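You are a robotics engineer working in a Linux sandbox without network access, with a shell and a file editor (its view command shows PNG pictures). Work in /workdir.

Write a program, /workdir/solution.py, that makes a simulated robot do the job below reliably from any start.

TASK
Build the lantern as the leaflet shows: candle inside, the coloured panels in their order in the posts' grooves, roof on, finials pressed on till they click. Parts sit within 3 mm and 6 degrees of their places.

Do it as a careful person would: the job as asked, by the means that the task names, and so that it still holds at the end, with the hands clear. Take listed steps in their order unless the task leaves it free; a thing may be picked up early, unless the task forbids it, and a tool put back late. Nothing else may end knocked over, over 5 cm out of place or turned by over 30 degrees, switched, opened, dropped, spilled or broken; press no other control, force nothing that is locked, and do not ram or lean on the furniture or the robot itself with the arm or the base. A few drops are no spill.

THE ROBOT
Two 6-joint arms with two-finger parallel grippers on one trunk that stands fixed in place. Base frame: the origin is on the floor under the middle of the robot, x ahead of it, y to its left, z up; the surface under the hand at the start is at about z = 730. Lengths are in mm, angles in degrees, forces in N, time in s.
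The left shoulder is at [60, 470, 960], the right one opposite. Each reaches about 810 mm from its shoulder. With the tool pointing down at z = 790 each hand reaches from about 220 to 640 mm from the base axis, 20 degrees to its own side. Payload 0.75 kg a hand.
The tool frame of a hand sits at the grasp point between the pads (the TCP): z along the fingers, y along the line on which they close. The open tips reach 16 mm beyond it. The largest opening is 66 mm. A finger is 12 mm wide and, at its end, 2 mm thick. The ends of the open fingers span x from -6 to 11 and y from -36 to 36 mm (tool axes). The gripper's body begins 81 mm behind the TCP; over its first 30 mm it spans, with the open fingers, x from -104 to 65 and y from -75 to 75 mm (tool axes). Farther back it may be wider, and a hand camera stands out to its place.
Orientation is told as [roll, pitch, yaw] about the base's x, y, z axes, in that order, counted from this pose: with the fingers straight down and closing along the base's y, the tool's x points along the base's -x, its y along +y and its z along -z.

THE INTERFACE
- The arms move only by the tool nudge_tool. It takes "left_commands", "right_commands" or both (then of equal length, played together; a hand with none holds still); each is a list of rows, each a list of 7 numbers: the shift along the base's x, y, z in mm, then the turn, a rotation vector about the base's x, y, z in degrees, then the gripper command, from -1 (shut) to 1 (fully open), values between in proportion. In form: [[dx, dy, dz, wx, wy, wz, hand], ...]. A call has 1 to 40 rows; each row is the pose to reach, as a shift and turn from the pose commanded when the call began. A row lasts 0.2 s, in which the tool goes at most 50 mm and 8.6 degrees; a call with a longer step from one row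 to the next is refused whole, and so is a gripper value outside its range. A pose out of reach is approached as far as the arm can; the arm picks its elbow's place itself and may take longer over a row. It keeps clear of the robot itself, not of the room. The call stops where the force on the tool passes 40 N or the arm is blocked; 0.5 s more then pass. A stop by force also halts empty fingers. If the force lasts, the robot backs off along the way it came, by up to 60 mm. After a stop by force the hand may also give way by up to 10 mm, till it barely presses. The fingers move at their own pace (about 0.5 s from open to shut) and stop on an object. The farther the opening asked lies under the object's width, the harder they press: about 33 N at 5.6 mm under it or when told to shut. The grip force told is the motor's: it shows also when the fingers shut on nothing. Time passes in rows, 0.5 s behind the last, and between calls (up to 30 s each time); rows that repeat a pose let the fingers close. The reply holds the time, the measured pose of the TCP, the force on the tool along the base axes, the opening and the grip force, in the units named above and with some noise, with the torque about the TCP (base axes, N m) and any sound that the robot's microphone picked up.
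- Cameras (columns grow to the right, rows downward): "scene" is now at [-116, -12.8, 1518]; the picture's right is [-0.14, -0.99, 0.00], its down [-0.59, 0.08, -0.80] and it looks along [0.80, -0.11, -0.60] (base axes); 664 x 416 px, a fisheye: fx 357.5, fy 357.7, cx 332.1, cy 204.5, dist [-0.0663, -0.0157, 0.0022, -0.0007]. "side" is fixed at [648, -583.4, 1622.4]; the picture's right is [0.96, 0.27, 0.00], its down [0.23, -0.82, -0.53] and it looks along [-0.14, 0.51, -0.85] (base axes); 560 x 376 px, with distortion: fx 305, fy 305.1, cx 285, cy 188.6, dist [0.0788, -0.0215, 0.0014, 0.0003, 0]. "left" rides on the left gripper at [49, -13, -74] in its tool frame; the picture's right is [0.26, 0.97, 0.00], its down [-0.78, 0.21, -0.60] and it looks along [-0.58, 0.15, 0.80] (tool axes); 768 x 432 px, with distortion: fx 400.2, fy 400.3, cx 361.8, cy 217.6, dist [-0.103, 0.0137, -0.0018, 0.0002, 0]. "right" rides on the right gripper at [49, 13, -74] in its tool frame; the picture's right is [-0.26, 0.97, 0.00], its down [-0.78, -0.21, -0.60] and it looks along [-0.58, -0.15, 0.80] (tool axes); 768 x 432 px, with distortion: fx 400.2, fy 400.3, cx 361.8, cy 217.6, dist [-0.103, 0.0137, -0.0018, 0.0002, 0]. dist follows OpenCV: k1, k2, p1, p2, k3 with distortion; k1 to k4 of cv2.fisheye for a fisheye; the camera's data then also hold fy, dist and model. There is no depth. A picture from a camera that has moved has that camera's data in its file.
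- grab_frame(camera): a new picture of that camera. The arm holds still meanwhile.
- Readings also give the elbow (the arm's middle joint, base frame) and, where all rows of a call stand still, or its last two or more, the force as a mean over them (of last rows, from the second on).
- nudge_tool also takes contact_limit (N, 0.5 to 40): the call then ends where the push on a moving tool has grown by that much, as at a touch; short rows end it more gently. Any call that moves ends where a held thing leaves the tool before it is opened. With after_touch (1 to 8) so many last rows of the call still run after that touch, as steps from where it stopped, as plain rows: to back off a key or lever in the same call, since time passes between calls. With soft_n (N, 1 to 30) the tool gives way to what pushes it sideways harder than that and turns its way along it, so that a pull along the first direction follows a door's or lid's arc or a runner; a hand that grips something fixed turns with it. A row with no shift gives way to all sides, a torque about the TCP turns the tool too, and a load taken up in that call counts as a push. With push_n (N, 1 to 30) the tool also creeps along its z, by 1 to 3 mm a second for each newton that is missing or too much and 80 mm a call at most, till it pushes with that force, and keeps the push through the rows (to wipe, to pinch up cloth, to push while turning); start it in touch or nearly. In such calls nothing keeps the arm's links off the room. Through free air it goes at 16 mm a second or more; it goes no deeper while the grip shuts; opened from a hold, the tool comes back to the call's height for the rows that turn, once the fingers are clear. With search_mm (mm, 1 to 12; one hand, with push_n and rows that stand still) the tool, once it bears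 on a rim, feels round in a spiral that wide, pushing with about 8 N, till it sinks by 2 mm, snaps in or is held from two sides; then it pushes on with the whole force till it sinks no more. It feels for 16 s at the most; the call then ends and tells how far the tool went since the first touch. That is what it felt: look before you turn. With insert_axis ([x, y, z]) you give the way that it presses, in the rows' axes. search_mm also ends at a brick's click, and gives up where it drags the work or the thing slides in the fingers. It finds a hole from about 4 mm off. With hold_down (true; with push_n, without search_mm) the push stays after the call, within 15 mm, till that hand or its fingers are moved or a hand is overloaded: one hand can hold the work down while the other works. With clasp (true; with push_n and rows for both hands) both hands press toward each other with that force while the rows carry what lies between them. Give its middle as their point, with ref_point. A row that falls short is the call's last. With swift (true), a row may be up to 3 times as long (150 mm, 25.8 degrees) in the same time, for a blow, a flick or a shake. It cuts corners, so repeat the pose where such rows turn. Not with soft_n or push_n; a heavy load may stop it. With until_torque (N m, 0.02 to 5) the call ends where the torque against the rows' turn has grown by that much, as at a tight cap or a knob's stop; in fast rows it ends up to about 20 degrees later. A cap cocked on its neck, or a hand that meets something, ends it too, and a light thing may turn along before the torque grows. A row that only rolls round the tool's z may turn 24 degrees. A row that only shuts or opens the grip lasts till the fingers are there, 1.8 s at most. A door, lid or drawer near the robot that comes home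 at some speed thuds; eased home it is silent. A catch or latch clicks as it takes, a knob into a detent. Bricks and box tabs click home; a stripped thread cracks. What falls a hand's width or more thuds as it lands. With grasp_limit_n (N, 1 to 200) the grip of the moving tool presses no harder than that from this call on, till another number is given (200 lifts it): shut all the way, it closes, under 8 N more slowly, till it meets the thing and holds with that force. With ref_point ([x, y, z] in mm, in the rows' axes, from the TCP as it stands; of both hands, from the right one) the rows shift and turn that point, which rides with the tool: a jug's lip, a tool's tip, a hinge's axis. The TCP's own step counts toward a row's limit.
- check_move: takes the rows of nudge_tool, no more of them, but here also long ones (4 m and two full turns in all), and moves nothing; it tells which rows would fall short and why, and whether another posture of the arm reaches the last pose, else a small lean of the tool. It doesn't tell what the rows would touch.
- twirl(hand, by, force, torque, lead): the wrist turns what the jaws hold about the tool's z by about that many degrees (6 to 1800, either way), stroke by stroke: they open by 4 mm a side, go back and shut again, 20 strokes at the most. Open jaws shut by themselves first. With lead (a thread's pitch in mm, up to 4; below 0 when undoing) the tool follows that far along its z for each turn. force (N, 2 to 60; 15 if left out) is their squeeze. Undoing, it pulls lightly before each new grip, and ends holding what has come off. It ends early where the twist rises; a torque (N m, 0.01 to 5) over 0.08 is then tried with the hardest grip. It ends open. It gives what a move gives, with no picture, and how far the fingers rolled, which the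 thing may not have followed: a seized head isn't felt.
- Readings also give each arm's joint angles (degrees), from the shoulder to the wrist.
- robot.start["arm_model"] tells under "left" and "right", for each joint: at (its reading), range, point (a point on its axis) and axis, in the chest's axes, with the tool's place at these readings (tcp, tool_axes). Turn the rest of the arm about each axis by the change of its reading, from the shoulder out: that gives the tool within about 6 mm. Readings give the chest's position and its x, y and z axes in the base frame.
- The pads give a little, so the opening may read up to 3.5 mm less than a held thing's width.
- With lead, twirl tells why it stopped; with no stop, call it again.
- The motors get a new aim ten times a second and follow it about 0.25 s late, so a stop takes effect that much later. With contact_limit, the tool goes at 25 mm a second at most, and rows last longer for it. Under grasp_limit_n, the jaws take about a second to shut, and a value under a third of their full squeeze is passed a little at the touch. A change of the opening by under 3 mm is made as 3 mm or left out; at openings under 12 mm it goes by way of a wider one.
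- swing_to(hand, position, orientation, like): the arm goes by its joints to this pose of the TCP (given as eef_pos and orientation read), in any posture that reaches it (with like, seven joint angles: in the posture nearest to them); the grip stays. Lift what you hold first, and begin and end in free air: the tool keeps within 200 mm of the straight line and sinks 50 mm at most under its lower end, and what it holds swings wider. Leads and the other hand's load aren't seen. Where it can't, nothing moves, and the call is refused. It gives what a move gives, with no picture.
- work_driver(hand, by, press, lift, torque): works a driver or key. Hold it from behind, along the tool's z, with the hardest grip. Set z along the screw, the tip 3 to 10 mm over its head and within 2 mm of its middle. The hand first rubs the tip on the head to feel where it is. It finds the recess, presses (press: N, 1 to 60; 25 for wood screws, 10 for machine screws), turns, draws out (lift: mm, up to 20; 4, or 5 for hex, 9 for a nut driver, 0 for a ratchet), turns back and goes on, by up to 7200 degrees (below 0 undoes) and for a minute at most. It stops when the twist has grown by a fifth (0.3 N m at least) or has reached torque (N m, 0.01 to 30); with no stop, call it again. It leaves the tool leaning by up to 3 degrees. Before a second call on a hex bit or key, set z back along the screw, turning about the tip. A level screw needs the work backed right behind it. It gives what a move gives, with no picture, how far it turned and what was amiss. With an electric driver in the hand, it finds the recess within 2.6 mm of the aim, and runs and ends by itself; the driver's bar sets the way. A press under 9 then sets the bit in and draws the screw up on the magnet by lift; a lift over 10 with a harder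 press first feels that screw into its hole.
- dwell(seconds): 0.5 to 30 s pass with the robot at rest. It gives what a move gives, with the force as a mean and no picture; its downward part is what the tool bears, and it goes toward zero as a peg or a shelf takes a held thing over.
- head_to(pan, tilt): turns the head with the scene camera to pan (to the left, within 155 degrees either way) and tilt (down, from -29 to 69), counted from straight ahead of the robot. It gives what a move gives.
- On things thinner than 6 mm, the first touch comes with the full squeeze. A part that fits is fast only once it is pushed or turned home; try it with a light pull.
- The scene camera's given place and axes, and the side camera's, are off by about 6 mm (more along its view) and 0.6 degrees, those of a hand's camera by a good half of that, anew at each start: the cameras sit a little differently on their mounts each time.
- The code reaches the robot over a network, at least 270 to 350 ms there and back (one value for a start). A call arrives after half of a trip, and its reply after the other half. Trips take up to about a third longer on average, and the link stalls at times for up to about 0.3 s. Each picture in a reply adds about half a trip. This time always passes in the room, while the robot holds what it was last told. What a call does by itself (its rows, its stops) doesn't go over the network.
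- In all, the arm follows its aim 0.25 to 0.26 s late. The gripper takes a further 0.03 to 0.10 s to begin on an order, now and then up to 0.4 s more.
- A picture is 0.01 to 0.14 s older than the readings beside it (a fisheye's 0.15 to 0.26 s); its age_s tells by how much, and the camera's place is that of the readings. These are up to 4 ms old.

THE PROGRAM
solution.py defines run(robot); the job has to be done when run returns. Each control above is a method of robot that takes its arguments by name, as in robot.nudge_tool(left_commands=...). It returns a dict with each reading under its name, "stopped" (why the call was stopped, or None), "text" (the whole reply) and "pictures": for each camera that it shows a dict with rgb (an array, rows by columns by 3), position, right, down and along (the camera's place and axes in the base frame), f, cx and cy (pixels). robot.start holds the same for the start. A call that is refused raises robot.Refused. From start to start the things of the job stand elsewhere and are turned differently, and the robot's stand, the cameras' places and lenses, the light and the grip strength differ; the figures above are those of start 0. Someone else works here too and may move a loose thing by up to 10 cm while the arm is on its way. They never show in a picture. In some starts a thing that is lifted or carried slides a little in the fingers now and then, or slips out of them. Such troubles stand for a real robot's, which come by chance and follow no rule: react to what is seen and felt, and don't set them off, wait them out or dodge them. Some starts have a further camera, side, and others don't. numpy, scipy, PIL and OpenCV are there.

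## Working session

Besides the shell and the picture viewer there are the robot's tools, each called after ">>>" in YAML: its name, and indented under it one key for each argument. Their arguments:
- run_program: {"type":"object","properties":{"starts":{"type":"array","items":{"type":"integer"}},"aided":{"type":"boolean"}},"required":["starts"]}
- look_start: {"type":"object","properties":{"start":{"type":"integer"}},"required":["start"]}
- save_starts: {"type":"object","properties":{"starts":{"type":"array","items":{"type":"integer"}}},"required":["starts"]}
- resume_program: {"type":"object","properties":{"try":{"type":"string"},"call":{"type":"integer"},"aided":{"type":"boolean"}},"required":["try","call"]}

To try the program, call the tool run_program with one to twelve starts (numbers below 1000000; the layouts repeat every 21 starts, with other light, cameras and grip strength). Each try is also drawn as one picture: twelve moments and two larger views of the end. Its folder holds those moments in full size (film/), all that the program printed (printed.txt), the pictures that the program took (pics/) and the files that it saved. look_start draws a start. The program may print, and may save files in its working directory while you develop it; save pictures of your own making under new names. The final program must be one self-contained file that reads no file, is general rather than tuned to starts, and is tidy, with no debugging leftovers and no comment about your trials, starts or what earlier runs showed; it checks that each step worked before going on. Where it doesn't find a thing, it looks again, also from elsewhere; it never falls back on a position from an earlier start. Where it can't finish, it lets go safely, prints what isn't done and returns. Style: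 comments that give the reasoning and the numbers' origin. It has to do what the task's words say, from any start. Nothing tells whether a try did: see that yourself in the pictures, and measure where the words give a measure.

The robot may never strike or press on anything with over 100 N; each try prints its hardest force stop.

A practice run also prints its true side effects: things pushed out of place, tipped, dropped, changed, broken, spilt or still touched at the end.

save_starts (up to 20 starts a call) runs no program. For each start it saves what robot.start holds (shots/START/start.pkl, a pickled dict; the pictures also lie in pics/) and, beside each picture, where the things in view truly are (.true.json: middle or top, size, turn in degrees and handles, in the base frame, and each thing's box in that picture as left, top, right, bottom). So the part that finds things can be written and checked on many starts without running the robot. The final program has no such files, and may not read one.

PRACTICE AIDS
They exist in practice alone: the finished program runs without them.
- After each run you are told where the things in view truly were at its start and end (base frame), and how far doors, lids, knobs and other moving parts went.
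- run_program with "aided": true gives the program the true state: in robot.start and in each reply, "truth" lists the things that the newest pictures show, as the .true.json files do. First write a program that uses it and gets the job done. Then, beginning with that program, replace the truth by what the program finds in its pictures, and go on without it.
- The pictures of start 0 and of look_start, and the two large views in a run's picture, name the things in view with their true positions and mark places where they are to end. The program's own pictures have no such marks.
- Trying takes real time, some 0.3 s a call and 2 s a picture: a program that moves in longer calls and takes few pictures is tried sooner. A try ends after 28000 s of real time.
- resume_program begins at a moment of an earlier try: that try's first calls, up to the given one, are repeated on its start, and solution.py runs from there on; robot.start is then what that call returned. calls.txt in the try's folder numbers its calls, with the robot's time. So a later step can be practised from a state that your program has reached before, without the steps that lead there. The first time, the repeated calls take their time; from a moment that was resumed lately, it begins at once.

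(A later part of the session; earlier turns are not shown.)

```bash
cd /workdir && cat src/p1_geometry.py src/p2_shapes.py
```

```text
import functools
import itertools

import cv2
import numpy as np
from scipy.linalg import block_diag
from scipy.optimize import linear_sum_assignment
from scipy.spatial import ConvexHull
from scipy.spatial.transform import Rotation


class Trouble(Exception):
    """A step did not work; the text says what was noticed."""


class Missing(Trouble):
    def __init__(self, part):
        super().__init__(f"the {part.name} is not where it was")
        self.part = part


# ---------------------------------------------------------------------------
# Poses: 4 x 4 matrices in mm. Six-vectors hold a shift and a rotation vector.
# ---------------------------------------------------------------------------

DEG = np.pi / 180
norm = np.linalg.norm


def pose(R=None, p=(0, 0, 0)):
    T = np.eye(4)
    T[:3, 3] = p
    if R is not None:
        T[:3, :3] = R
    return T


def shift(x=0, y=0, z=0):
    return pose(None, (x, y, z))


def turn(x=0, y=0, z=0):
    return pose(cv2.Rodrigues(np.array([x, y, z], float) * DEG)[0])


def inv(T):
    return pose(T[:3, :3].T, -T[:3, 3] @ T[:3, :3])


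def apply(T, points):
    return np.asarray(points, float) @ T[:3, :3].T + T[:3, 3]


def rotvec(R):
    w = np.array([R[2, 1] - R[1, 2], R[0, 2] - R[2, 0], R[1, 0] - R[0, 1]]) / 2
    sin, cos = norm(w), (np.trace(R) - 1) / 2
    if cos < -0.9:
        return Rotation.from_matrix(R).as_rotvec(degrees=True)
    return w * np.arctan2(sin, cos) / max(sin, 1e-12) / DEG


def twist(x):
    T = turn(*x[3:6])
    T[:3, 3] = x[:3]
    return T


def untwist(T):
    return np.concatenate([T[:3, 3], rotvec(T[:3, :3])])


def moved(T, d):
    """T shifted along, and turned in place about, the robot's axes."""
    return pose(turn(*d[3:6])[:3, :3] @ T[:3, :3], T[:3, 3] + d[:3])


def offset(A, B):
    """The d for which moved(A, d) is B."""
    return np.concatenate([B[:3, 3] - A[:3, 3], rotvec(B[:3, :3] @ A[:3, :3].T)])


def unit(v):
    return np.asarray(v, float) / (norm(v) + 1e-12)


def heading(v):
    return np.arctan2(v[1], v[0]) / DEG


def tilt(T):
    return np.arccos(np.clip(T[2, 2], -1, 1)) / DEG


DOWN = np.diag([-1.0, 1, -1, 1])


def hand_pose(p, yaw, lean=0):
    """Fingers down at p, turned by yaw, their tips leaning away from the hand's camera."""
    return shift(*p) @ turn(z=yaw) @ turn(y=-lean) @ DOWN


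# ---------------------------------------------------------------------------
# Kinematics. The lengths and ranges are those of robot.start["arm_model"].
# ---------------------------------------------------------------------------

UPPER_ARM, FOREARM, HAND = np.array([59.55, 0, 300]), 300, 200
REACH = 596   # shoulder to wrist; 606 stretched, where small moves cost large joint turns
# Some degrees inside the joints' ranges, and off the straight wrist's singularity. The upper arm
# leans back by 26 degrees at most: nothing is known of the room behind and beside the shoulders.
JOINT_LOW, JOINT_HIGH = np.array([-165, -26, 10, -130, 12, -165]), np.array([165, 66, 170, 130, 120, 165])


def shoulder(sign):
    return np.array([60, 470 * sign, 960.0])


def wrist(T):
    return T[:3, 3] - HAND * T[:3, 2]


def forward(q, sign):
    """The tool's pose at joint angles q, and the joints' places and axes."""
    R, p, places, axes = np.eye(3), shoulder(sign), [], []
    links = (0, 0, 0), UPPER_ARM, (0, 0, FOREARM), (0, 0, 0), (0, 0, HAND), (0, 0, 0)
    for angle, rolls, link in zip(q, (1, 0, 0, 1, 0, 1), links):
        axis = np.array([0, 0, -sign] if rolls else [0, 1, 0], float)
        places.append(p)
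        axes.append(R @ axis)
        R = R @ cv2.Rodrigues(axis * angle * DEG)[0]
        p = p + R @ link
    return pose(R, p), np.array(places), np.array(axes)


def jacobian(q, sign, point=None):
    """Shift of a point that rides with the tool, and the tool's turn, per degree of each joint."""
    T, places, axes = forward(q, sign)
    return np.vstack([np.cross(axes, (T[:3, 3] if point is None else point) - places).T * DEG, axes.T])


def inverse(T, sign):
    """Joint angles for a tool pose, elbow up; beyond reach, those of the stretched arm."""
    w = wrist(T) - shoulder(sign)
    upper, crank = norm(UPPER_ARM), np.arctan2(UPPER_ARM[0], UPPER_ARM[2])
    bend = np.arccos(np.clip((w @ w - upper ** 2 - FOREARM ** 2) / (2 * upper * FOREARM), -1, 1))
    lift = np.arctan2(norm(w[:2]), w[2]) - np.arctan2(FOREARM * np.sin(bend), upper + FOREARM * np.cos(bend))
    M = (turn(z=heading(w)) @ turn(y=(lift + bend) / DEG))[:3, :3].T @ T[:3, :3]
    return np.array([-sign * heading(w), (lift - crank) / DEG, (bend + crank) / DEG,
                     -sign * heading(M[:, 2]), tilt(M), -sign * heading((-M[2, 0], M[2, 1]))])


def reachable(T, sign, spare=0):
    q = inverse(T, sign)
    return norm(wrist(T) - shoulder(sign)) < REACH - spare and np.all((JOINT_LOW < q) & (q < JOINT_HIGH))


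# ---------------------------------------------------------------------------
# Shapes. Sizes come from fitting these models to close pictures of the parts.
# ---------------------------------------------------------------------------

WOOD, BRASS, WHITE, RED, GREEN, BLUE, PLAIN = range(7)


def between(a, b, step):
    """Evenly spaced values or points from a to b, half a step off both ends."""
    a, b = np.asarray(a, float), np.asarray(b, float)
    n = max(1, round(norm(b - a) / step))
    return a + np.multiply.outer((np.arange(n) + 0.5) / n, b - a)


def circle(n):
    a = np.arange(n) * 2 * np.pi / n
    return np.c_[np.cos(a), np.sin(a), np.zeros(n)]


def square(half, x=0, y=0):
    return [(x - half, y - half), (x + half, y - half), (x + half, y + half), (x - half, y + half)]


class Shape:
    """Edges to fit, and painted convex lumps that hide and collide, with points on their skin.

    step is the points' spacing; paint is the one by which the thing is best told in a picture."""

    def __init__(self, step, paint=WOOD):
        self.step, self.paint = step, paint
        self.edges, self.cones, self.bends, self.solids, self.lumps = [], [], [], [], []
        self.skin, self.corners = np.zeros((0, 3)), np.zeros((0, 3))

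    def line(self, a, b):
        points = between(a, b, self.step)
        self.edges.append((points, np.tile(unit(np.subtract(b, a)), (len(points), 1))))
        return self

    def loop(self, outline, z):
        for a, b in zip(outline, outline[1:] + outline[:1]):
            self.line((*a, z), (*b, z))
        return self

    def prism(self, outline, z0, z1):
        for corner in outline:
            self.line((*corner, z0), (*corner, z1))
        return self.loop(outline, z0).loop(outline, z1)

    def ring(self, r, z, x=0, y=0):
        for arc in np.split(circle(4 * max(3, round(1.5 * r / self.step))), 4):
            self.edges.append((r * arc + (x, y, z), np.cross((0, 0, 1), arc)))
        return self

    def solid(self, corners, paint):
        self.solids.append(np.unique(ConvexHull(corners).equations.round(5), axis=0))
        self.lumps.append((corners, paint))
        self.corners = np.vstack([self.corners, corners])
        return self

    def coat(self, points):
        self.skin = np.vstack([self.skin, points])

    def box(self, xs, ys, zs, paint):
        spans = xs, ys, zs
        for k in range(3):
            rows = [span if j == k else between(*span, 4 * self.step) for j, span in enumerate(spans)]
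            self.coat(list(itertools.product(*rows)))
        return self.solid(list(itertools.product(*spans)), paint)

    def lathe(self, profile, paint, rings=()):
        """A body of revolution from (radius, height) pairs; those numbered in rings are sharp."""
        for (r0, z0), (r1, z1) in zip(profile, profile[1:]):
            for r, z in between((r0, z0), (r1, z1), 2.5 * self.step):
                self.coat(r * circle(max(4, round(2.5 * r / self.step))) + (0, 0, z))
            if z1 != z0:
                self.cones.append((r0, z0, r1, z1))
                self.solid(np.vstack([r0 * circle(20) + (0, 0, z0), r1 * circle(20) + (0, 0, z1)]), paint)
        for k, (r, z) in enumerate(profile):
            if k in rings:
                self.ring(r, z)
            elif 0 < k < len(profile) - 1:
                self.bends.append((r, z, circle(max(12, round(6 * r / self.step))), np.diff(profile[k - 1:k + 2], axis=0)))
        return self

    def outline(self, eye):
        """Points on the edges and on the round bodies' contours as seen from eye,
        with their directions and the number of the edge that each belongs to."""
        edges = list(self.edges)
        for r0, z0, r1, z1 in self.cones:
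            cos = (r0 + (r1 - r0) * (eye[2] - z0) / (z1 - z0)) / (norm(eye[:2]) + 1e-9)
            for side in (1, -1) if abs(cos) < 1 else ():
                a = heading(eye) * DEG + side * np.arccos(cos)
                ends = [np.array([r * np.cos(a), r * np.sin(a), z]) for r, z in ((r0, z0), (r1, z1))]
                points = between(*ends, self.step)
                edges.append((points, np.tile(unit(ends[1] - ends[0]), (len(points), 1))))
        for r, z, round_, slopes in self.bends:
            # The contour runs along a bend where one of its two sides faces the eye and the other doesn't.
            below, above = (dz * (round_ @ eye - r) - dr * (eye[2] - z) for dr, dz in slopes)
            edges += [(r * arc + (0, 0, z), np.cross((0, 0, 1), arc)) for arc in np.array_split(round_[below * above < 0], 2)]
        points, directions = zip(*edges)
        return np.vstack(points), np.vstack(directions), np.repeat(np.arange(len(edges)), [len(p) for p in points])

    def hides(self, eye, points):
        """Whether the line from each point to the eye passes through a solid."""
        out, points = np.zeros(len(points), bool), points.T.copy()
        for planes in self.solids:
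            at_eye = planes[:, :3] @ eye[:, None] + planes[:, 3:]
            if at_eye.max() < 0:
                continue   # the camera's own housing
            at_point = planes[:, :3] @ points + planes[:, 3:]
            fall = at_point - at_eye
            # The solids are shrunk a little, so that they don't hide their own edges.
            t = (at_point + 0.15) / np.where(fall == 0, -1e-9, fall)
            out |= np.where(fall > 0, t, 0).max(0, initial=0) < np.where(fall > 0, 1, t).min(0, initial=1)
        return out

    def distance(self, points, far=60):
        """How far the nearest of the points lies outside the solids (a lower bound, far at most)."""
        near = points[((points > self.corners.min(0) - far) & (points < self.corners.max(0) + far)).all(1)]
        return min((s[:, :3] @ near.T + s[:, 3:]).max(0).min(initial=far) for s in self.solids)

    def add(self, other, T):
        """Take in the lumps of another shape at T, and every second point of its sharp edges."""
        self.edges += [(apply(T, points[::2]), directions[::2] @ T[:3, :3].T) for points, directions in other.edges]
        for corners, paint in other.lumps:
            self.solid(apply(T, corners), paint)

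    def middle(self):
        return (self.corners.min(0) + self.corners.max(0)) / 2

    def cloud(self):
        return np.vstack([self.skin, self.corners[::2]] + [points[::3] for points, _ in self.edges])


BASE_TOP = 22         # the base's upper face above its underside
PITCH = 50            # sockets, pins and the roof's holes lie this far from the middle, both ways
HOLDER_TOP = 30.7
TENON = 13            # a post's tenon; the post's frame sits at its shoulder
POST_TOP = 114.2      # the shoulder to the face that bears the roof
PIN_TOP = 133.6
PANEL_HALF, PANEL_TOP = 45, 113
ROOF_PLATE = 8


def base_shape():
    shape = Shape(3).prism(square(73.8), 0.9, 7.9).prism(square(66.85), 7.9, BASE_TOP).ring(14, BASE_TOP)
    shape.box((-73.8, 73.8), (-73.8, 73.8), (0.9, 7.9), WOOD).box((-66.85, 66.85), (-66.85, 66.85), (7.9, BASE_TOP), WOOD)
    shape.step = 2
    for x, y in square(PITCH):
        shape.loop(square(5.6, x, y), BASE_TOP)
    return shape


def holder_shape():
    shape = Shape(2, BRASS).lathe([(11.7, 0), (13, 4), (13, 17.6)], BRASS, [0])
    return shape.lathe([(24, 17.6), (24, HOLDER_TOP), (0, HOLDER_TOP)], BRASS, [0, 1]).ring(21.3, HOLDER_TOP)


def candle_shape():
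    """Only its top shows white; its side takes on the colour of what it stands on."""
    shape = Shape(2, WHITE).lathe([(19, 0), (19, 18), (6, 18)], PLAIN, [0, 1])
    shape.solid(np.vstack([18 * circle(20) + (0, 0, z) for z in (17, 18)]), WHITE)
    return shape.lathe([(2.4, 18), (4.5, 24.4), (0.7, 36)], BRASS)


def post_shape():
    """Its two grooves face +x and +y."""
    g, d = 3, 4
    shape = Shape(2.5).prism([(-9, -9), (9, -9), (9, -g), (d, -g), (d, g), (9, g), (9, 9),
                              (g, 9), (g, d), (-g, d), (-g, 9), (-9, 9)], 0, POST_TOP)
    for xs, ys in ((-9, d), (-9, d)), ((-9, 9), (-9, -g)), ((-9, -g), (-9, 9)), ((g, 9), (g, 9)):
        shape.box(xs, ys, (0, POST_TOP), WOOD)
    shape.step = 1.5
    shape.prism(square(4.9), -TENON, 0).box((-4.9, 4.9), (-4.9, 4.9), (-TENON, 0), WOOD)
    shape.step = 1
    return shape.lathe([(3, POST_TOP), (3, PIN_TOP - 4), (1.4, PIN_TOP)], BRASS, [0, 2])


def panel_shape(paint):
    """Its width runs along x."""
    w, frame = PANEL_HALF, 11
    shape = Shape(2.5, paint).prism([(-w, -2), (w, -2), (w, 2), (-w, 2)], 0, PANEL_TOP)
    for xs, zs, colour in (((-w, frame - w), (0, PANEL_TOP), WOOD), ((w - frame, w), (0, PANEL_TOP), WOOD),
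                           ((-w, w), (PANEL_TOP - frame, PANEL_TOP), WOOD), ((-w, w), (0, frame), WOOD),
                           ((frame - w, w - frame), (frame, PANEL_TOP - frame), paint)):
        shape.box(xs, (-2, 2), zs, colour)
    for y in -2, 2:
        pane = [(frame - w, y, frame), (w - frame, y, frame), (w - frame, y, PANEL_TOP - frame), (frame - w, y, PANEL_TOP - frame)]
        for a, b in zip(pane, pane[1:] + pane[:1]):
            shape.line(a, b)
    return shape


def roof_shape():
    shape = Shape(3, BRASS).prism(square(69), 0, ROOF_PLATE).box((-69, 69), (-69, 69), (0, ROOF_PLATE), WOOD)
    shape.lathe([(33.7, ROOF_PLATE), (36.7, 17), (27.5, 31), (18, 40), (7.2, 45), (7.2, 48)], BRASS, [0])
    shape.step = 1.5
    for x, y in square(PITCH):
        shape.ring(4, ROOF_PLATE, x, y).ring(4, 0, x, y)
    return shape.lathe([(11, 48), (11, 59.5), (0, 59.5)], BRASS, [0, 1])


def finial_shape():
    return Shape(1.3, BRASS).lathe([(7.8, 0), (7.8, 10), (9, 16), (7, 20.3), (2.3, 25.4), (1, 31)], BRASS, [0])


def finger_edges(opening):
    """The edges of both fingers that their own camera sees, in the tool's frame."""
    shape = Shape(1.2)
    for s in 1, -1:
        y = s * (opening / 2 + 0.4)
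        shape.line((7.5, y, 17), (-2.5, y, 17)).line((-2.5, y, 17), (-14.7, y + s * 3.25, -19))
        shape.line((7.5, y + s * 2.5, 17), (12.2, y + s * 11.3, -5))
    return shape


@functools.cache
def hand_shape(opening):
    """Fingers, gripper and wrist in the tool's frame, traced from the other hand's pictures."""
    shape = Shape(3)
    # Each finger's wedge, knuckle and root, as cross-sections: x, y outward from the pad, z.
    pieces = ([((-3.5, 8.5), (-0.2, 3.8), 18), ((-30, 23), (5, 31), -50)],
              [((12, 21), (6, 36), -36), ((8, 31), (7, 42), -44), ((8, 31), (7, 42), -58)],
              [((-30, 24), (5, 42), -50), ((-24, 24), (5, 42), -81)])
    for s, sections in itertools.product((1, -1), pieces):
        corners = [(x, s * (opening / 2 + y), z) for xs, ys, z in sections for x in xs for y in ys]
        shape.solid(corners, PLAIN).coat(corners)
    shape.box((-32, 32), (-75, 75), (-128, -81), PLAIN).box((-42, 42), (-42, 42), (-225, -128), PLAIN)
    return shape.box((-107, -32), (-24, 24), (-145, -92), PLAIN).box((34, 66), (-26, 26), (-100, -62), PLAIN)
```

```bash
cd /workdir && cat src/p3_vision.py src/p7_search.py; cat build.sh lg.sh
```

```text
# ---------------------------------------------------------------------------
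# Pictures
# ---------------------------------------------------------------------------

# Brightness and two colour differences; the latter are stressed because shading leaves them alone.
CHANNELS = np.array([[1 / 3, 1 / 3, 1 / 3], [2, -2, 0], [0, 1.5, -1.5]], np.float32)
EDGE_NOISE = 0.3   # px: the error of a whole edge's place, however many points lie on it


class View:
    """One picture with its lens."""

    def __init__(self, picture):
        self.rgb = picture["rgb"]
        self.size = np.array(self.rgb.shape[1::-1])
        self.focal = np.array([picture["f"], picture.get("fy", picture["f"])])
        self.centre = np.array([picture["cx"], picture["cy"]])
        self.dist, self.fisheye = np.array(picture["dist"], float), picture["model"] == "fisheye"
        axes = np.stack([picture["right"], picture["down"], picture["along"]], 1)
        self.told = pose(Rotation.from_matrix(axes).as_matrix(), picture["position"])
        smooth = cv2.GaussianBlur(self.rgb.astype(np.float32), (0, 0), 0.6)
        # The lens blurs light, not grey values, so edges lie right only with the gamma undone.
        self.light = 255 * (smooth / 255) ** 2.2
        self.logs = np.log(smooth + 8) @ CHANNELS.T
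        self.cover = []   # (shape, pose in the camera's frame) of all that may hide something
        self.ridges = {}

    def pixels(self, X):
        xy = X[..., :2] / np.maximum(X[..., 2:], 1e-3)
        r2, k = (xy ** 2).sum(-1, keepdims=True), self.dist
        if self.fisheye:
            r = np.sqrt(r2) + 1e-9
            t = np.arctan(r)
            xy = xy / r * t * (1 + t ** 2 * (k[0] + t ** 2 * (k[1] + t ** 2 * (k[2] + t ** 2 * k[3]))))
        else:
            r2 = np.minimum(r2, 2.5)   # the polynomial means nothing far outside the picture
            p = k[[3, 2]]
            xy = xy * (1 + r2 * (k[0] + r2 * (k[1] + r2 * k[4])) + 2 * np.clip(xy, -2, 2) @ p[:, None]) + r2 * p
        return xy * self.focal + self.centre

    def shows(self, shape, T, points):
        """Which points of a shape at T are inside the picture and not hidden."""
        X = apply(T, points)
        uv = self.pixels(X)
        ok = (X[:, 2] > 15) & (uv > 3).all(1) & (uv < self.size - 4).all(1)
        for other, where in [(shape, T)] + self.cover:
            ok[ok] = ~other.hides(inv(where)[:3, 3], apply(inv(where), X[ok]))
        return ok

    def edges(self, shape, T):
        points, directions, number = shape.outline(inv(T)[:3, 3])
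        ok = self.shows(shape, T, points)
        return points[ok], directions[ok], number[ok]

    def project(self, T, points, directions):
        """Edge points' pixels, the edges' normals there, and the pixels' change with a twist of T."""
        X = apply(T, points)
        uv = self.pixels(X)
        G = np.stack([self.pixels(X + 0.01 * T[:3, k]) - uv for k in range(3)], -1) * 100
        along = np.einsum("nij,nj->ni", G, directions)
        normals = along[:, ::-1] * (-1, 1) / (norm(along, axis=1, keepdims=True) + 1e-9)
        return uv, normals, np.concatenate([G, np.cross(points[:, None], G) * DEG], -1)

    def nearest_edges(self, uv, normals, reach):
        """How far along its normal each point has an edge of the picture, and how clear that is (0 to 1)."""
        d = np.arange(-reach - 2, reach + 2.01, 0.5)
        profile = 0
        for along in range(-2, 3):
            at = (uv + along * normals[:, ::-1] * (1, -1))[:, None] + d[:, None] * normals[:, None]
            profile += cv2.remap(self.light, at.astype(np.float32), None, cv2.INTER_LINEAR,
                                 borderMode=cv2.BORDER_REPLICATE) / 5
        level = 2.2 * profile.mean(1, keepdims=True) + 6
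        d, g = d[2:-2], norm((profile[:, 4:] - profile[:, :-4]) / level @ CHANNELS.T, axis=2)
        peak = np.zeros(g.shape, bool)
        peak[:, 1:-1] = (g[:, 1:-1] >= g[:, :-2]) & (g[:, 1:-1] > g[:, 2:])
        i = np.arange(len(g))
        k = np.argmax(peak * np.minimum(g, 0.5) * np.exp(-(d / reach) ** 2), 1).clip(1, len(d) - 2)
        a, b, c = g[i, k - 1], g[i, k], g[i, k + 1]
        clear = peak[i, k] * np.clip((b - 0.04) / 0.12, 0, 1)
        return np.where(clear > 0, d[k] + 0.25 * (a - c) / np.minimum(a - 2 * b + c, -1e-6), 0), clear

    def ridge_maps(self, blur):
        """Edge strength (0 to 1) for eight directions, widened by blur pixels."""
        if blur not in self.ridges:
            if blur:
                maps = [cv2.GaussianBlur(cv2.dilate(m, np.ones((blur + 1, blur + 1))), (0, 0), blur / 2)
                        for m in self.ridge_maps(0)]
            else:
                gx, gy = (cv2.Sobel(cv2.GaussianBlur(self.logs, (0, 0), 0.8), cv2.CV_32F, *o) / 4 for o in ((1, 0), (0, 1)))
                across = [norm(gx * np.float32(np.cos(a)) + gy * np.float32(np.sin(a)), axis=2) for a in np.arange(8) * np.pi / 8]
                maps = [np.maximum(across[k] - across[k - 4], 0) for k in range(8)]
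                maps = [m / (m + 0.1) for m in maps]
            self.ridges[blur] = np.array(maps)
        return self.ridges[blur]

    def sample(self, maps, layers, uv):
        u, v = (np.clip(np.rint(uv[..., k]).astype(int), 0, self.size[k] - 1) for k in (0, 1))
        return maps[layers, v, u]


def thinned(count, most):
    return np.linspace(0, count - 1, min(count, most)).astype(int)


def guesses(view, shape, T, spread):
    """A few poses near T (covariance spread) at which the outline lies on edges of the picture.

    Thousands are drawn, and the best bred on ever sharper edge maps."""
    points, directions, _ = view.edges(shape, T)
    if len(points) < 10:
        return [T]
    some = thinned(len(points), 160)
    uv, normals, G = view.project(T, points[some], directions[some])
    layers = np.rint(np.arctan2(normals[:, 1], normals[:, 0]) * 8 / np.pi).astype(int) % 8
    root = np.linalg.cholesky(spread)
    _, sway, axes = np.linalg.svd(G.reshape(-1, 6) @ root / np.sqrt(len(uv)), full_matrices=False)
    if sway[0] < 0.7:
        return [T]
    root, dice = root @ axes.T, np.random.default_rng(0)
    moves = (G @ root).reshape(-1, 6).T.astype(np.float32)
    z = 1.4 * dice.standard_normal((int(np.clip(60 * np.prod(1 + sway / 2), 1000, 16000)), 6))
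    for blur in (8, 4, 2, 0)[0 if sway[0] > 15 else 1 if sway[0] > 4 else 2:]:
        at = uv + (z.astype(np.float32) @ moves).reshape(len(z), -1, 2)
        score = view.sample(view.ridge_maps(blur), layers, at).mean(1) - 0.002 * (z ** 2).sum(1)
        best, z = [], z[np.argsort(-score)[:1500]]
        while len(z) and len(best) < (40 if blur else 3):
            best.append(z[0])
            z = z[norm((z - z[0]) * sway, axis=1) > 1.5 + blur / 2]
        z = np.repeat(best, 100, 0) + dice.standard_normal((100 * len(best), 6)) * np.minimum(0.5 * blur / sway, 0.7)
    return [T @ twist(root @ z) for z in best]


def mixup(uv, normals):
    """How far an edge may seem off because a parallel one runs within 3.5 px of it."""
    across, along = (n @ uv.T - (n * uv).sum(1, keepdims=True) for n in (normals, normals[:, ::-1] * (1, -1)))
    beside = (np.abs(across) < 3.5) & (np.abs(along) < 5) & (np.abs(normals @ normals.T) > 0.97)
    return np.abs(across * beside).max(1) / 2


def fit(view, shape, T, expected, spread):
    """Pull the outline at T onto the picture's edges, against the spring of the expected pose.

    Returns the pose, the information that the edges give on it, and the share of them found."""
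    spring = block_diag(np.linalg.inv(spread), EDGE_NOISE ** -2)
    for reach in 4, 3, 2, 1.5:
        points, directions, number = view.edges(shape, T)
        if len(points) < 10:
            return T, 0 * spread, 0.0
        uv, normals, G = view.project(T, points, directions)
        gap, clear = view.nearest_edges(uv, normals, reach)
        # A seventh unknown lets the whole outline swell, as bright things do. Without it, a small
        # part's size in the picture would seem to tell its distance far better than it does.
        outward = uv - uv.mean(0)
        J = np.c_[np.einsum("ni,nij->nj", normals, G), (normals * outward).sum(1) / (norm(outward, axis=1) + 1)]
        # The points of one edge err together, so an edge counts as three at most.
        weight = clear / np.maximum(np.bincount(number)[number] / 3, 2) / (EDGE_NOISE ** 2 + mixup(uv, normals) ** 2)
        stretch, x = np.r_[untwist(inv(expected) @ T), 0], np.zeros(7)
        for width in reach, reach / 2, 0.8, 0.8:
            w = weight / (1 + ((gap - J @ x) / width) ** 2) ** 2
            H = J.T @ (J * w[:, None])
            x = np.linalg.solve(H + spring, J.T @ (w * gap) - spring @ stretch)
        T = T @ twist(x)
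    information = H[:6, :6] - np.outer(H[:6, 6], H[:6, 6]) / (H + spring)[6, 6]
    return T, information, float(np.mean(np.minimum(2 * clear, 1) * (np.abs(gap - J @ x) < 0.9)))


def match(view, shape, expected, spread):
    """The best fit near the expected pose, and its distance from it in standard deviations."""
    fits = []
    for guess in guesses(view, shape, expected, spread):
        T, information, found = fit(view, shape, guess, expected, spread)
        x = untwist(inv(expected) @ T)
        fits.append((T, information, found, np.sqrt(x @ np.linalg.solve(spread, x))))
    return max(fits, key=lambda f: f[2] - 0.003 * f[3] ** 2)


# ---------------------------------------------------------------------------
# Finding parts of which nothing is known
# ---------------------------------------------------------------------------

# How each kind stands when it is sought: the height of its frame above the table (a tray's floor is
# 6 mm up), the turns to try, and how far off these it may be. Those that others could pass for come first.
STANCES = {ROOF: (4, range(-45, 45, 15), (4, 4, 3, 1, 1, 6)),
           BASE: (0, range(-45, 45, 15), (4, 4, 0.5, 0.3, 0.3, 6)),
           PANEL: (4, range(0, 180, 15), (4, 4, 3, 2, 0.5, 6)),
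           POST: (TENON + 7, (0, 45), (4, 4, 4, 0.7, 0.7, 15)),
           HOLDER: (4, [0], (4, 4, 3, 4, 4, 0.1)),
           CANDLE: (4, [0], (4, 4, 3, 4, 4, 0.1)),
           FINIAL: (4, [0], (4, 4, 3, 1, 1, 0.1))}


def ramp(x, low, high):
    return np.clip((x - low) / (high - low), 0, 1)


def paint_maps(colours):
    """How much each pixel looks like each paint, from -1 to 1.

    The colours are told against the table's, which cancels the light's and the camera's cast.
    The ramps lie in the gaps between the paints' colours as measured that way."""
    light, red, yellow = np.moveaxis(colours, 2, 0)
    maps = {BRASS: ramp(yellow - red, 0.06, 0.2) * ramp(red, -0.1, 0.05),
            WOOD: ramp(red - 0.8 * yellow, 0.03, 0.13) * ramp(-red, -1.3, -1) * ramp(red, 0.05, 0.15),
            WHITE: ramp(-red - yellow, 0.09, 0.18) * ramp(light, -0.6, -0.2),
            RED: ramp(red, 0.8, 1.1),
            GREEN: ramp(-red, 0.1, 0.3) * ramp(yellow, 0.1, 0.3),
            BLUE: ramp(-yellow, 0.35, 0.5),
            PLAIN: np.full_like(light, 0.5)}
    return 2 * np.array([maps[paint] for paint in sorted(maps)]) - 1


class Search:
    """Looks for parts in one picture, among the pixels that no known thing accounts for."""

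    def __init__(self, rig, view):
        self.rig, self.view, self.eye = rig, view, inv(view.camera.world())
        inside, uv = self.pixels(rig.spots + (0, 0, TABLE))
        colours = view.logs[uv[:, 1].astype(int), uv[:, 0].astype(int)]
        table = np.median(colours[colours[:, 0] > np.percentile(colours[:, 0], 80) - 0.5], 0)
        self.paints = paint_maps(view.logs - table)
        for shape, frame in rig.bodies():
            self.explain(shape, frame)
        if view.camera is rig.head and not rig.surveyed:
            # The table is the convex patch of its colour; doors and walls beyond it look like parts.
            bare = cv2.erode((np.abs(view.logs - table) < (0.35, 0.09, 0.09)).all(2).astype(np.uint8), np.ones((5, 5)))
            edge = ConvexHull(rig.spots[inside][view.sample(bare[None], 0, uv) > 0, :2]).equations
            rig.spots, rig.surveyed = rig.spots[(rig.spots[:, :2] @ edge[:, :2].T + edge[:, 2]).max(1) < 10], True

    def pixels(self, points):
        """Which of these points the picture holds, and their pixels."""
        X = apply(self.eye, points)
        uv = self.view.pixels(X)
        inside = (X[:, 2] > 50) & (uv > 0).all(1) & (uv < self.view.size - 1).all(1)
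        return inside, uv[inside]

    def render(self, shape, T):
        """A picture of the shape at T that holds 1 + its paint, and 0 beside it."""
        picture = np.zeros(self.paints.shape[1:], np.uint8)
        lumps = [(apply(self.eye @ T, corners), paint) for corners, paint in shape.lumps]
        for X, paint in sorted(lumps, key=lambda lump: -norm(lump[0].mean(0))):
            if X[:, 2].min() > 5:
                rim = cv2.convexHull(np.rint(16 * self.view.pixels(X)).astype(np.int32))
                cv2.fillConvexPoly(picture, rim, 1 + paint, shift=4)
        return picture

    def explain(self, shape, frame):
        """A known thing's pixels count neither for nor against another part."""
        self.paints[:, self.render(shape, frame.world()) > 0] = 0

    def rate(self, shape, T, moves=np.zeros((1, 2))):
        """How well the shape at T, moved by some pixels, has its paints inside it,
        and its most telling paint not round that paint's patch (1 at best)."""
        picture = self.render(shape, T)
        patch = (picture == 1 + shape.paint).astype(np.uint8)
        if patch.sum() < 10:
            return np.full(len(moves), -1.0)
        near, far = (cv2.dilate(patch, np.ones((size, size))) for size in (3, 9))

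        def sample(mask, paint=None):
            uv = cv2.findNonZero(mask)[:, 0]
            uv = uv[thinned(len(uv), 100)]
            return self.view.sample(self.paints, picture[uv[:, 1], uv[:, 0]] - 1 if paint is None else paint, uv + moves[:, None])

        def agreement(values):
            return values.sum(1) / (np.abs(values).sum(1) + 0.1 * values.shape[1])

        halo = sample(far - near, shape.paint)
        spill = np.maximum(halo, 0).sum(1) / (np.abs(halo).sum(1) + 1)
        return 0.7 * agreement(sample(patch)) + 0.3 * agreement(sample(picture)) - 1.5 * spill

    def candidates(self, shape, poses):
        """The best few of these poses, each tried wherever the shape's paint is near."""
        gaps = cv2.distanceTransform((cv2.blur(self.paints[shape.paint], (3, 3)) < 0.5).astype(np.uint8), cv2.DIST_L2, 3)
        radius, rated = np.ptp(shape.corners, axis=0).max() / 2, []
        for T in poses:
            middles = self.rig.spots + apply(T, shape.middle())
            inside, uv = self.pixels(middles)
            scale = self.view.focal[0] / norm(apply(self.eye, middles[inside]), axis=1)
            likely = self.view.sample(gaps[None], 0, uv) < 0.7 * radius * scale
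            spots, uv = self.rig.spots[inside][likely], uv[likely]
            tiles = (uv // 48) @ (1, 100)   # within a tile, the part looks much the same
            for tile in set(tiles):
                here, pixels = spots[tiles == tile], uv[tiles == tile]
                k = np.argmin(norm(pixels - pixels.mean(0), axis=1))
                scores = self.rate(shape, shift(*here[k]) @ T, pixels - pixels[k])
                rated.append((scores.max(), shift(*here[scores.argmax()]) @ T))
        return [T for score, T in sorted(rated, key=lambda r: -r[0])[:5] if score > 0]

    def best(self, part):
        """The score of the likeliest place for the part, the shape sought, its pose at rest there, and as fitted."""
        height, yaws, doubts = STANCES[part.kind]
        shape = self.rig.whole_shape(part) if self.rig.borne(part) else part.shape
        self.rig.cover(self.view, part)
        options = [(-1, None, None, None)]
        for T in self.candidates(shape, [shift(z=TABLE + height) @ turn(z=yaw) for yaw in yaws]):
            fitted, _, found, _ = match(self.view, shape, self.eye @ T, np.diag(np.square(doubts)))
            options.append((self.rate(shape, inv(self.eye) @ fitted)[0] + min(found - 0.6, 0.2), shape, T, fitted))
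        return max(options, key=lambda option: option[0])

    def place(self, parts):
        """Place as many of the parts as can be seen, the clearest first, since it may hide another."""
        belief = self.rig.belief
        while parts := [part for part in parts if part.lost]:
            unlike = {part.name: part for part in parts}.values()
            score, shape, rest, fitted, part = max(((*self.best(p), p) for p in unlike), key=lambda b: b[0])
            if score < 0.45:   # parts in plain sight score 0.55 or more; look-alikes and leftovers less
                break
            doubts = STANCES[part.kind][2]
            part.put(None, rest, doubts)
            part.doubt((50, 50, 0, 0, 0, 0))   # where it stands is known from this picture alone
            expected, J, spread = belief.relative(self.view.camera, part)
            T, information, _ = fit(self.view, shape, fitted, expected, spread)
            belief.update(J, spread, untwist(inv(expected) @ T), information)
            part.doubt(doubts)   # from afar, the fit may have taken the wrong one of two close edges
            part.lost, part.guessed, self.eye = False, part.kind is POST, inv(self.view.camera.world())
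            self.explain(shape, part)


def find(rig, parts):
    """Seek those of the parts that are lost: with the head's camera, and with the hands' all over the table."""
    lost = [part for part in parts if part.lost]
    if not lost:
        return
    for arm in rig.arms:   # over everything, since a lost part may stand anywhere
        rig.travel(arm, raised(arm.world(), rest_pose(arm)[2, 3], arm.sign))
        rig.rest(arm)
    spots = itertools.product((330, 530), range(-450, 451, 180), [TABLE])
    vantages = [None] + sorted(spots, key=lambda spot: norm(spot - lost[0].at()))
    # A part that was sought before may have been mistaken, so each search begins elsewhere.
    first = max(lost[0].searches - 1, 0) % 3
    lost[0].searches += 1
    for spot in vantages[first:] + vantages[:first]:
        arm = rig.left if spot and spot[1] > 0 else rig.right
        rig.rest(*[other for other in rig.arms if other is not arm or not spot])
        if not spot:
            view = rig.overview()
        elif rig.borne(arm):
            continue
        else:
            rig.face(arm, spot, 340, 10, lambda yaw: abs(yaw + 30 * arm.sign) / 30)
            view = rig.picture(arm)
        search = Search(rig, view)
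        for kind in STANCES:
            search.place([part for part in lost if part.kind is kind])
        if not any(part.lost for part in lost):
            return


def stripe_misfit(view, shape, T):
    """How badly the two faces that a post at T would show agree with the picture's dark stripes.

    A groove is darker than its lands by 0.4 or more in log brightness, the grain by 0.1 at most."""
    lines, misfits = np.array([[(9.2, y, z) for z in between(10, POST_TOP, 3)] for y in (-6, 0, 6)]), []
    for face in SQUARE:
        points = apply(turn(z=face), lines)
        shown = np.all([view.shows(shape, T, line) for line in points], 0)
        if shown.sum() > 10 and abs(heading(inv(T @ turn(z=face))[:3, 3])) < 75:
            left, middle, right = view.sample(view.logs[None, ..., 0], 0, view.pixels(apply(T, points[:, shown])))
            darkness = np.minimum(np.median([left - middle, right - middle], 1), 0.4)
            misfits.append(np.abs(darkness - 0.4 * (face < 180)).max())
    return sum(misfits) + 0.3 * (2 - len(misfits))   # opposite faces differ, so two neighbouring ones tell all


def read_grooves(rig, post):
    """Find a post's turn from close by. Its grain is as strong as its corners, so all turns are tried in small steps."""
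    arm = rig.left if post.at()[1] > 0 else rig.right
    rig.rest(rig.other(arm))
    post.doubt((1, 1, 2, 0, 0, 0))
    rig.belief.fade(post.slots[5:], 0, [4])
    for wish in 50, 70, -45, 20:
        rig.face(arm, [post.at(z=30), post.at(z=POST_TOP)], 220, 25, lambda yaw: abs(yaw + wish * arm.sign) / 20, [post])
        view, trials = rig.picture(arm), []
        rig.cover(view, post)
        for angle in range(0, 360, 10):
            expected, _, spread = rig.belief.relative(view.camera, post)
            T, _, found, surprise = match(view, post.shape, expected, spread)
            score = found - stripe_misfit(view, post.shape, T) - 0.003 * surprise ** 2
            trials.append((score, angle + untwist(inv(expected) @ T)[5]))
            post.spin(10)
        score, angle = max(trials)
        if score > 0.55 and all(s < score - 0.08 for s, a in trials if np.cos((a - angle) * DEG) < np.cos(7 * DEG)):
            post.spin(angle)
            if rig.see(view, post):
                post.guessed = False
                return
    raise Missing(post)
#!/bin/bash
# build.sh [main.py]: with a main file a development build, else the final one
cd /workdir; if [ -n "$1" ]; then cat src/p*.py dev.py $1 > solution.py; else cat src/p*.py > solution.py; fi
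python3 -c "import solution" && (cat src/p*.py dev.py > lib.py)
#!/bin/bash
# lg.sh RUN [from-regex] [n]: compact log
f=$(ls -d runs/$1*)/dev.txt
grep -v '^   \(steer\|peck\|rub\)' $f | awk -v pat="${2:-.}" '$0~pat{p=1} p' | grep -v "${4:-^$}" | head -${3:-60} | cut -c1-165
```

```bash
cd /workdir && cat dev.py | head -150; grep -n "== call" runs/031_start118/dev.txt | head -60
```

```text
# ===== development hooks (not part of the final program) =====
import pickle, time, traceback, re, io, sys
np.set_printoptions(suppress=True, linewidth=200, precision=2)
DEV = dict(calls=[], pics=[], marks=[], truth={}, n=0, lines=[], job=None, shapes={}, keep=[])
def log(*a): DEV['lines'].append(' '.join(map(str, a)))
_print = print
def print(*a): _print(*a); log('>>', *a, '(call %d)' % DEV['n'])
def strip(r): return {k: v for k, v in r.items() if k not in ('pictures', 'text', 'arm_model')}
class Recorder:
    def __init__(s, robot):
        s._r = robot; s.start = robot.start; s.Refused = robot.Refused; s.note(robot.start)
    def note(s, r):
        if r.get('truth'): DEV['truth'] = r['truth']
    def __getattr__(s, name):
        def call(**kw):
            DEV['n'] += 1
            r = getattr(s._r, name)(**kw); s.note(r)
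            DEV['calls'].append(dict(n=DEV['n'], name=name, kw=kw, r=strip(r)))
            if name == 'grab_frame': DEV['raw'] = r['pictures'][kw['camera']]; DEV['rawtruth'] = r.get('truth')
            if r.get('heard') or r.get('stopped'): log('   [call %d]' % DEV['n'], 'heard', r.get('heard'), 'stopped', r.get('stopped'))
            return r
        return call
KINDS = 'BASE HOLDER CANDLE POST PANEL ROOF FINIAL ASTRIDE'.split()
SPOTS = np.array(list(itertools.product(range(DECK_FRONT, FAR, 4), range(-560, 420, 4), [0.0])))
class _Pk(pickle.Pickler):
    def persistent_id(s, o):
        if isinstance(o, Recorder): return 'robot'
        if isinstance(o, np.ndarray) and o.ndim == 3 and o.dtype == np.uint8: return 'rgb'
        if isinstance(o, type) and globals().get(o.__name__) is o and o.__module__ == Rig.__module__: return ('class', o.__name__)
        if isinstance(o, np.ndarray) and o.ndim == 2 and len(o) > 9000 and o.shape[1] == 3: return 'spots'
        if isinstance(o, Shape): return ('shape', DEV['shapes'].get(id(o)))
        if isinstance(o, Kind): return ('kind', [k for k in KINDS if globals()[k] is o][0])
class _Un(pickle.Unpickler):
    def persistent_load(s, k):
        if k == 'robot': return s.robot
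        if k == 'rgb': return None
        if k == 'spots': return SPOTS
        return None if k[1] is None else eval(re.sub(r'post_shape.*', 'post_shape()', k[1]))
    def find_class(s, m, n): return globals()[n] if n in globals() and not m.startswith(('numpy', 'builtins', 'collections')) else super().find_class(m, n)
for _n in [n for n in list(globals()) if n.endswith('_shape') and n != 'hand_shape']:
    @functools.lru_cache(None)
    def _w(*a, _f=globals()[_n], _n=_n, **k):
        s = _f(*a, **k); DEV['shapes'][id(s)] = '%s(*%r, **%r)' % (_n, a, k); DEV['keep'].append(s); return s
    globals()[_n] = _w
def freeze(o):
    import zlib; f = io.BytesIO(); _Pk(f).dump(o); return zlib.compress(f.getvalue(), 1)
def thaw(b, robot=None):
    import zlib; u = _Un(io.BytesIO(zlib.decompress(b) if b[:1] == b'x' else b)); u.robot = robot; return u.load()
def _hook():
    see, match0 = Rig.measure, match
    def logged(self, v):
        if hasattr(v, 'log') or DEV.get('raw') is None: return v
        raw = DEV['raw']
        v.log = dict(n=DEV['n'], i=len(DEV['pics']), state=freeze(self), png=cv2.imencode('.png', raw['rgb'])[1], meta={k: x for k, x in raw.items() if k != 'rgb'}, fits=[], truth=DEV.get('rawtruth'),
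                     cam=[n for n, c in (('left', self.left.camera), ('right', self.right.camera)) if c is v.camera] or ['scene'])
        DEV['pics'].append(v.log); return v
    for n in 'picture', 'overview': setattr(Rig, n, lambda self, *a, _f=getattr(Rig, n), **k: logged(self, _f(self, *a, **k)))
    def match2(view, shape, expected, spread, *a, **k):
        t = time.process_time(); r = match0(view, shape, expected, spread, *a, **k)
        DEV['last'] = dict(expected=expected, spread=spread, T=r[0], info=r[1], found=r[2], surprise=r[3], more=r[4:], dt=time.process_time() - t,
            uv0=view.pixels(apply(expected, view.edges(shape, expected)[0])).astype(np.float32), uv=view.pixels(apply(r[0], view.edges(shape, r[0])[0])).astype(np.float32))
        return r
    def see2(self, view, frame, *a, **k):
        logged(self, view); DEV['last'] = None; r = see(self, view, frame, *a, **k); d = DEV['last']; name = getattr(frame, 'name', 'whole' if frame is self.whole else 'fingers'); i = view.log['i'] if hasattr(view, 'log') else -1
        if d and hasattr(view, 'log'): view.log['fits'].append(dict(d, name=name, ok=r))
        if d: log('   pic %d %s: %s found %.2f surprise %.1f n %d move %s %s' % (i, name, r, d['found'], d['surprise'], len(d['uv']), untwist(inv(d['expected']) @ d['T']).round(1), np.round(d['more'], 2) if d['more'] else ''))
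        else: log('   pic %d %s: not in view' % (i, name))
        return r
    Rig.measure = see2; globals()['match'] = match2
    def reporting(n, f):
        def g(self, *a, **k):
            r = f(self, *a, **k)
            log('  ', n, 'off', offset(self.goal(), self.part.world()).round(1), 'h %.1f a %.1f' % (self.height(), self.aside()), 'F', self.arm.force, 'call', DEV['n']); return r
        return g
    for n in 'look', 'steer', 'rub', 'peck', 'watch': setattr(Fitting, n, reporting(n, getattr(Fitting, n)))
    plan, nxt, holds, press0, grip0 = Job.plan, Job.next_step, Seat.holds, press, grip
    def plan2(self, parts, seats):
        t = time.process_time(); part, seat, arm, grasp, spin = r = plan(self, parts, seats)
        log('  plan', part.name, part.at().round(), '->', seat.place()[:3, 3].round(), arm.side, 'lean %.0f' % tilt(grasp @ DOWN), 'pads', (grasp @ PADS)[:3, 3].round(), 'yaws', round(heading(-(part.world() @ grasp)[:3, 0])), round(heading(-(seat.place() @ turn(z=spin) @ grasp)[:3, 0])), '%.1fs' % (time.process_time() - t)); return r
    def nxt2(self):
        r = nxt(self); f = getattr(r, 'func', r); text = f.__name__ + ' ' + (self.fitting.part.name if self.fitting else r.args[0][0].name if hasattr(r, 'args') else '') if r else 'done'
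        if not DEV['marks'] or DEV['marks'][-1]['n'] != DEV['n']: mark(self, text)
        return r
    def holds2(self, part): log('  RESULT', part.name, np.round(self.error(part), 1)); return holds(self, part)
    def press2(rig, finial):
        n = len(DEV['calls']); press0(rig, finial); C = [c['r'] for c in DEV['calls'][n:] if c['name'] == 'nudge_tool']
        F = [max(c['left_contact_force'][2], c['right_contact_force'][2]) for c in C]; log('  PRESS', np.round(F[-18:]).astype(int), 'clicks', rig.clicks); DEV.setdefault('press', []).append(round(max(F)))
    def grip2(rig, arm, part, grasp):
        try: grip0(rig, arm, part, grasp)
        finally: log('  grip', arm.opening, rig.reply[arm.side + '_finger_force'], 'call', DEV['n'])
    best0, place0, grooves0 = Search.best, Search.place, read_grooves
    def best2(self, p): r = best0(self, p); DEV['score'] = DEV.get('score', []) + [(p.name, round(float(r[0]), 2))]; return r
    def against(p):
        T = [t for t in DEV['truth'] if t['name'].endswith(p.name)]
        if not T: return p.at().round()
        t = min(T, key=lambda t: norm(p.at()[:2] - t['centre'][:2])); return '%s err %s yaw %.0f true %s tilt %s' % (p.at().round(), (p.at(*p.shape.middle()) - t['centre']).round(), heading(p.world()[:3, 0]), t.get('yaw'), t.get('tilt'))
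    def place2(self, parts):
        DEV['score'] = []; lost = [p for p in parts if p.lost]; place0(self, parts)
        for p in lost: log('  SEARCH pic', len(DEV['pics']) - 1, p.name, 'lost' if p.lost else against(p), [s for n, s in DEV['score'] if n == p.name])
    def grooves2(rig, p): grooves0(rig, p); log('  GROOVES', against(p))
    Search.best, Search.place = best2, place2; globals()['read_grooves'] = grooves2
    Job.plan, Job.next_step, Seat.holds = plan2, nxt2, holds2; globals().update(press=press2, grip=grip2)
_hook()
def mark(job, text):
    f = job.fitting; rest = {k: v for k, v in vars(job).items() if k not in ('seats', 'fitting')}
    state = freeze((rest, [s.part for s in job.seats], f and (f.arm, f.part, job.seats.index(f.seat), f.spin)))
    DEV['marks'].append(dict(n=DEV['n'], text=text, state=state)); log('== call %d t %.0f: %s' % (DEV['n'], job.rig.reply['time'], text))
def revive(m, robot=None):
    rest, parts, f = thaw(m['state'], robot); job = Job.__new__(Job); vars(job).update(rest); job.seats = lantern(job.base)
    for s, p in zip(job.seats, parts): s.part = p
    job.fitting = f and Fitting(job.rig, f[0], f[1], job.seats[f[2]], f[3]); return job
def resume(robot, folder, n):
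    job = revive([m for m in pickle.load(open('/workdir/runs/%s/log.pkl' % folder, 'rb'))['marks'] if m['n'] == n][-1], robot)
    DEV['n'] = n; job.rig.reply = robot.start
    for arm in job.rig.arms: arm.refresh()
    return job
FROM = None; _run = run
def run(robot):
    t = time.process_time(); robot = Recorder(robot)
    try:
        if FROM:
            job = resume(robot, *FROM); Job.__init__ = lambda self, robot: vars(self).update(vars(job))
            rest = Rig.rest; Rig.rest = lambda *a: setattr(Rig, 'rest', rest)
        globals().get('main', _run)(robot)
    except BaseException: text = traceback.format_exc(); log(text); _print(text[-200:])
    pickle.dump({k: DEV[k] for k in ('calls', 'pics', 'marks')}, open('log.pkl', 'wb')); open('dev.txt', 'w').write('\n'.join(DEV['lines']) + '\n')
    _print('cpu %.0f s, %d pictures, last: %s, press %s' % (time.process_time() - t, len(DEV['pics']), DEV['marks'] and DEV['marks'][-1]['text'], DEV.get('press')))
def true_pose(t):
    foot = t['foot_top_z'][0] + (TENON if 'post' in t['name'] else 0)
    return shift(*t['centre'][:2], foot) @ turn(z=(t['yaw'] + 45) % 90 - 45 if 'base' in t['name'] else t['yaw'])
1:== call 2 t 6: fetch_base 
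23:== call 33 t 66: fetch_base 
29:== call 44 t 94: take holder
37:== call 58 t 116: set_in holder
75:== call 91 t 165: take candle
85:== call 109 t 193: set_in candle
141:== call 143 t 244: take post
157:== call 166 t 308: set_in post
204:== call 196 t 363: take post
216:== call 217 t 394: set_in post
263:== call 247 t 448: take post
272:== call 265 t 475: set_in post
320:== call 301 t 554: take post
328:== call 325 t 589: set_in post
374:== call 355 t 650: take blue panel
385:== call 371 t 676: set_in blue panel
476:== call 428 t 778: take green panel
485:== call 448 t 809: set_in green panel
641:== call 528 t 942: take green panel
658:== call 560 t 993: set_in green panel
870:== call 669 t 1174: take yellow panel
879:== call 687 t 1202: set_in yellow panel
1049:== call 780 t 1362: take red panel
1057:== call 799 t 1392: set_in red panel
1159:== call 857 t 1496: take roof
1167:== call 874 t 1520: set_in roof
1255:== call 906 t 1574: take finial
1266:== call 919 t 1607: set_in finial
1323:== call 946 t 1653: press_home finial
1328:== call 972 t 1687: press_home finial
1333:== call 1001 t 1723: press_home finial
1338:== call 1026 t 1754: press_home finial
1343:== call 1049 t 1782: press_home finial
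1348:== call 1077 t 1816: press_home finial
1354:== call 1106 t 1852: press_home finial
1360:== call 1131 t 1884: press_home finial
1365:== call 1156 t 1915: press_home finial
```

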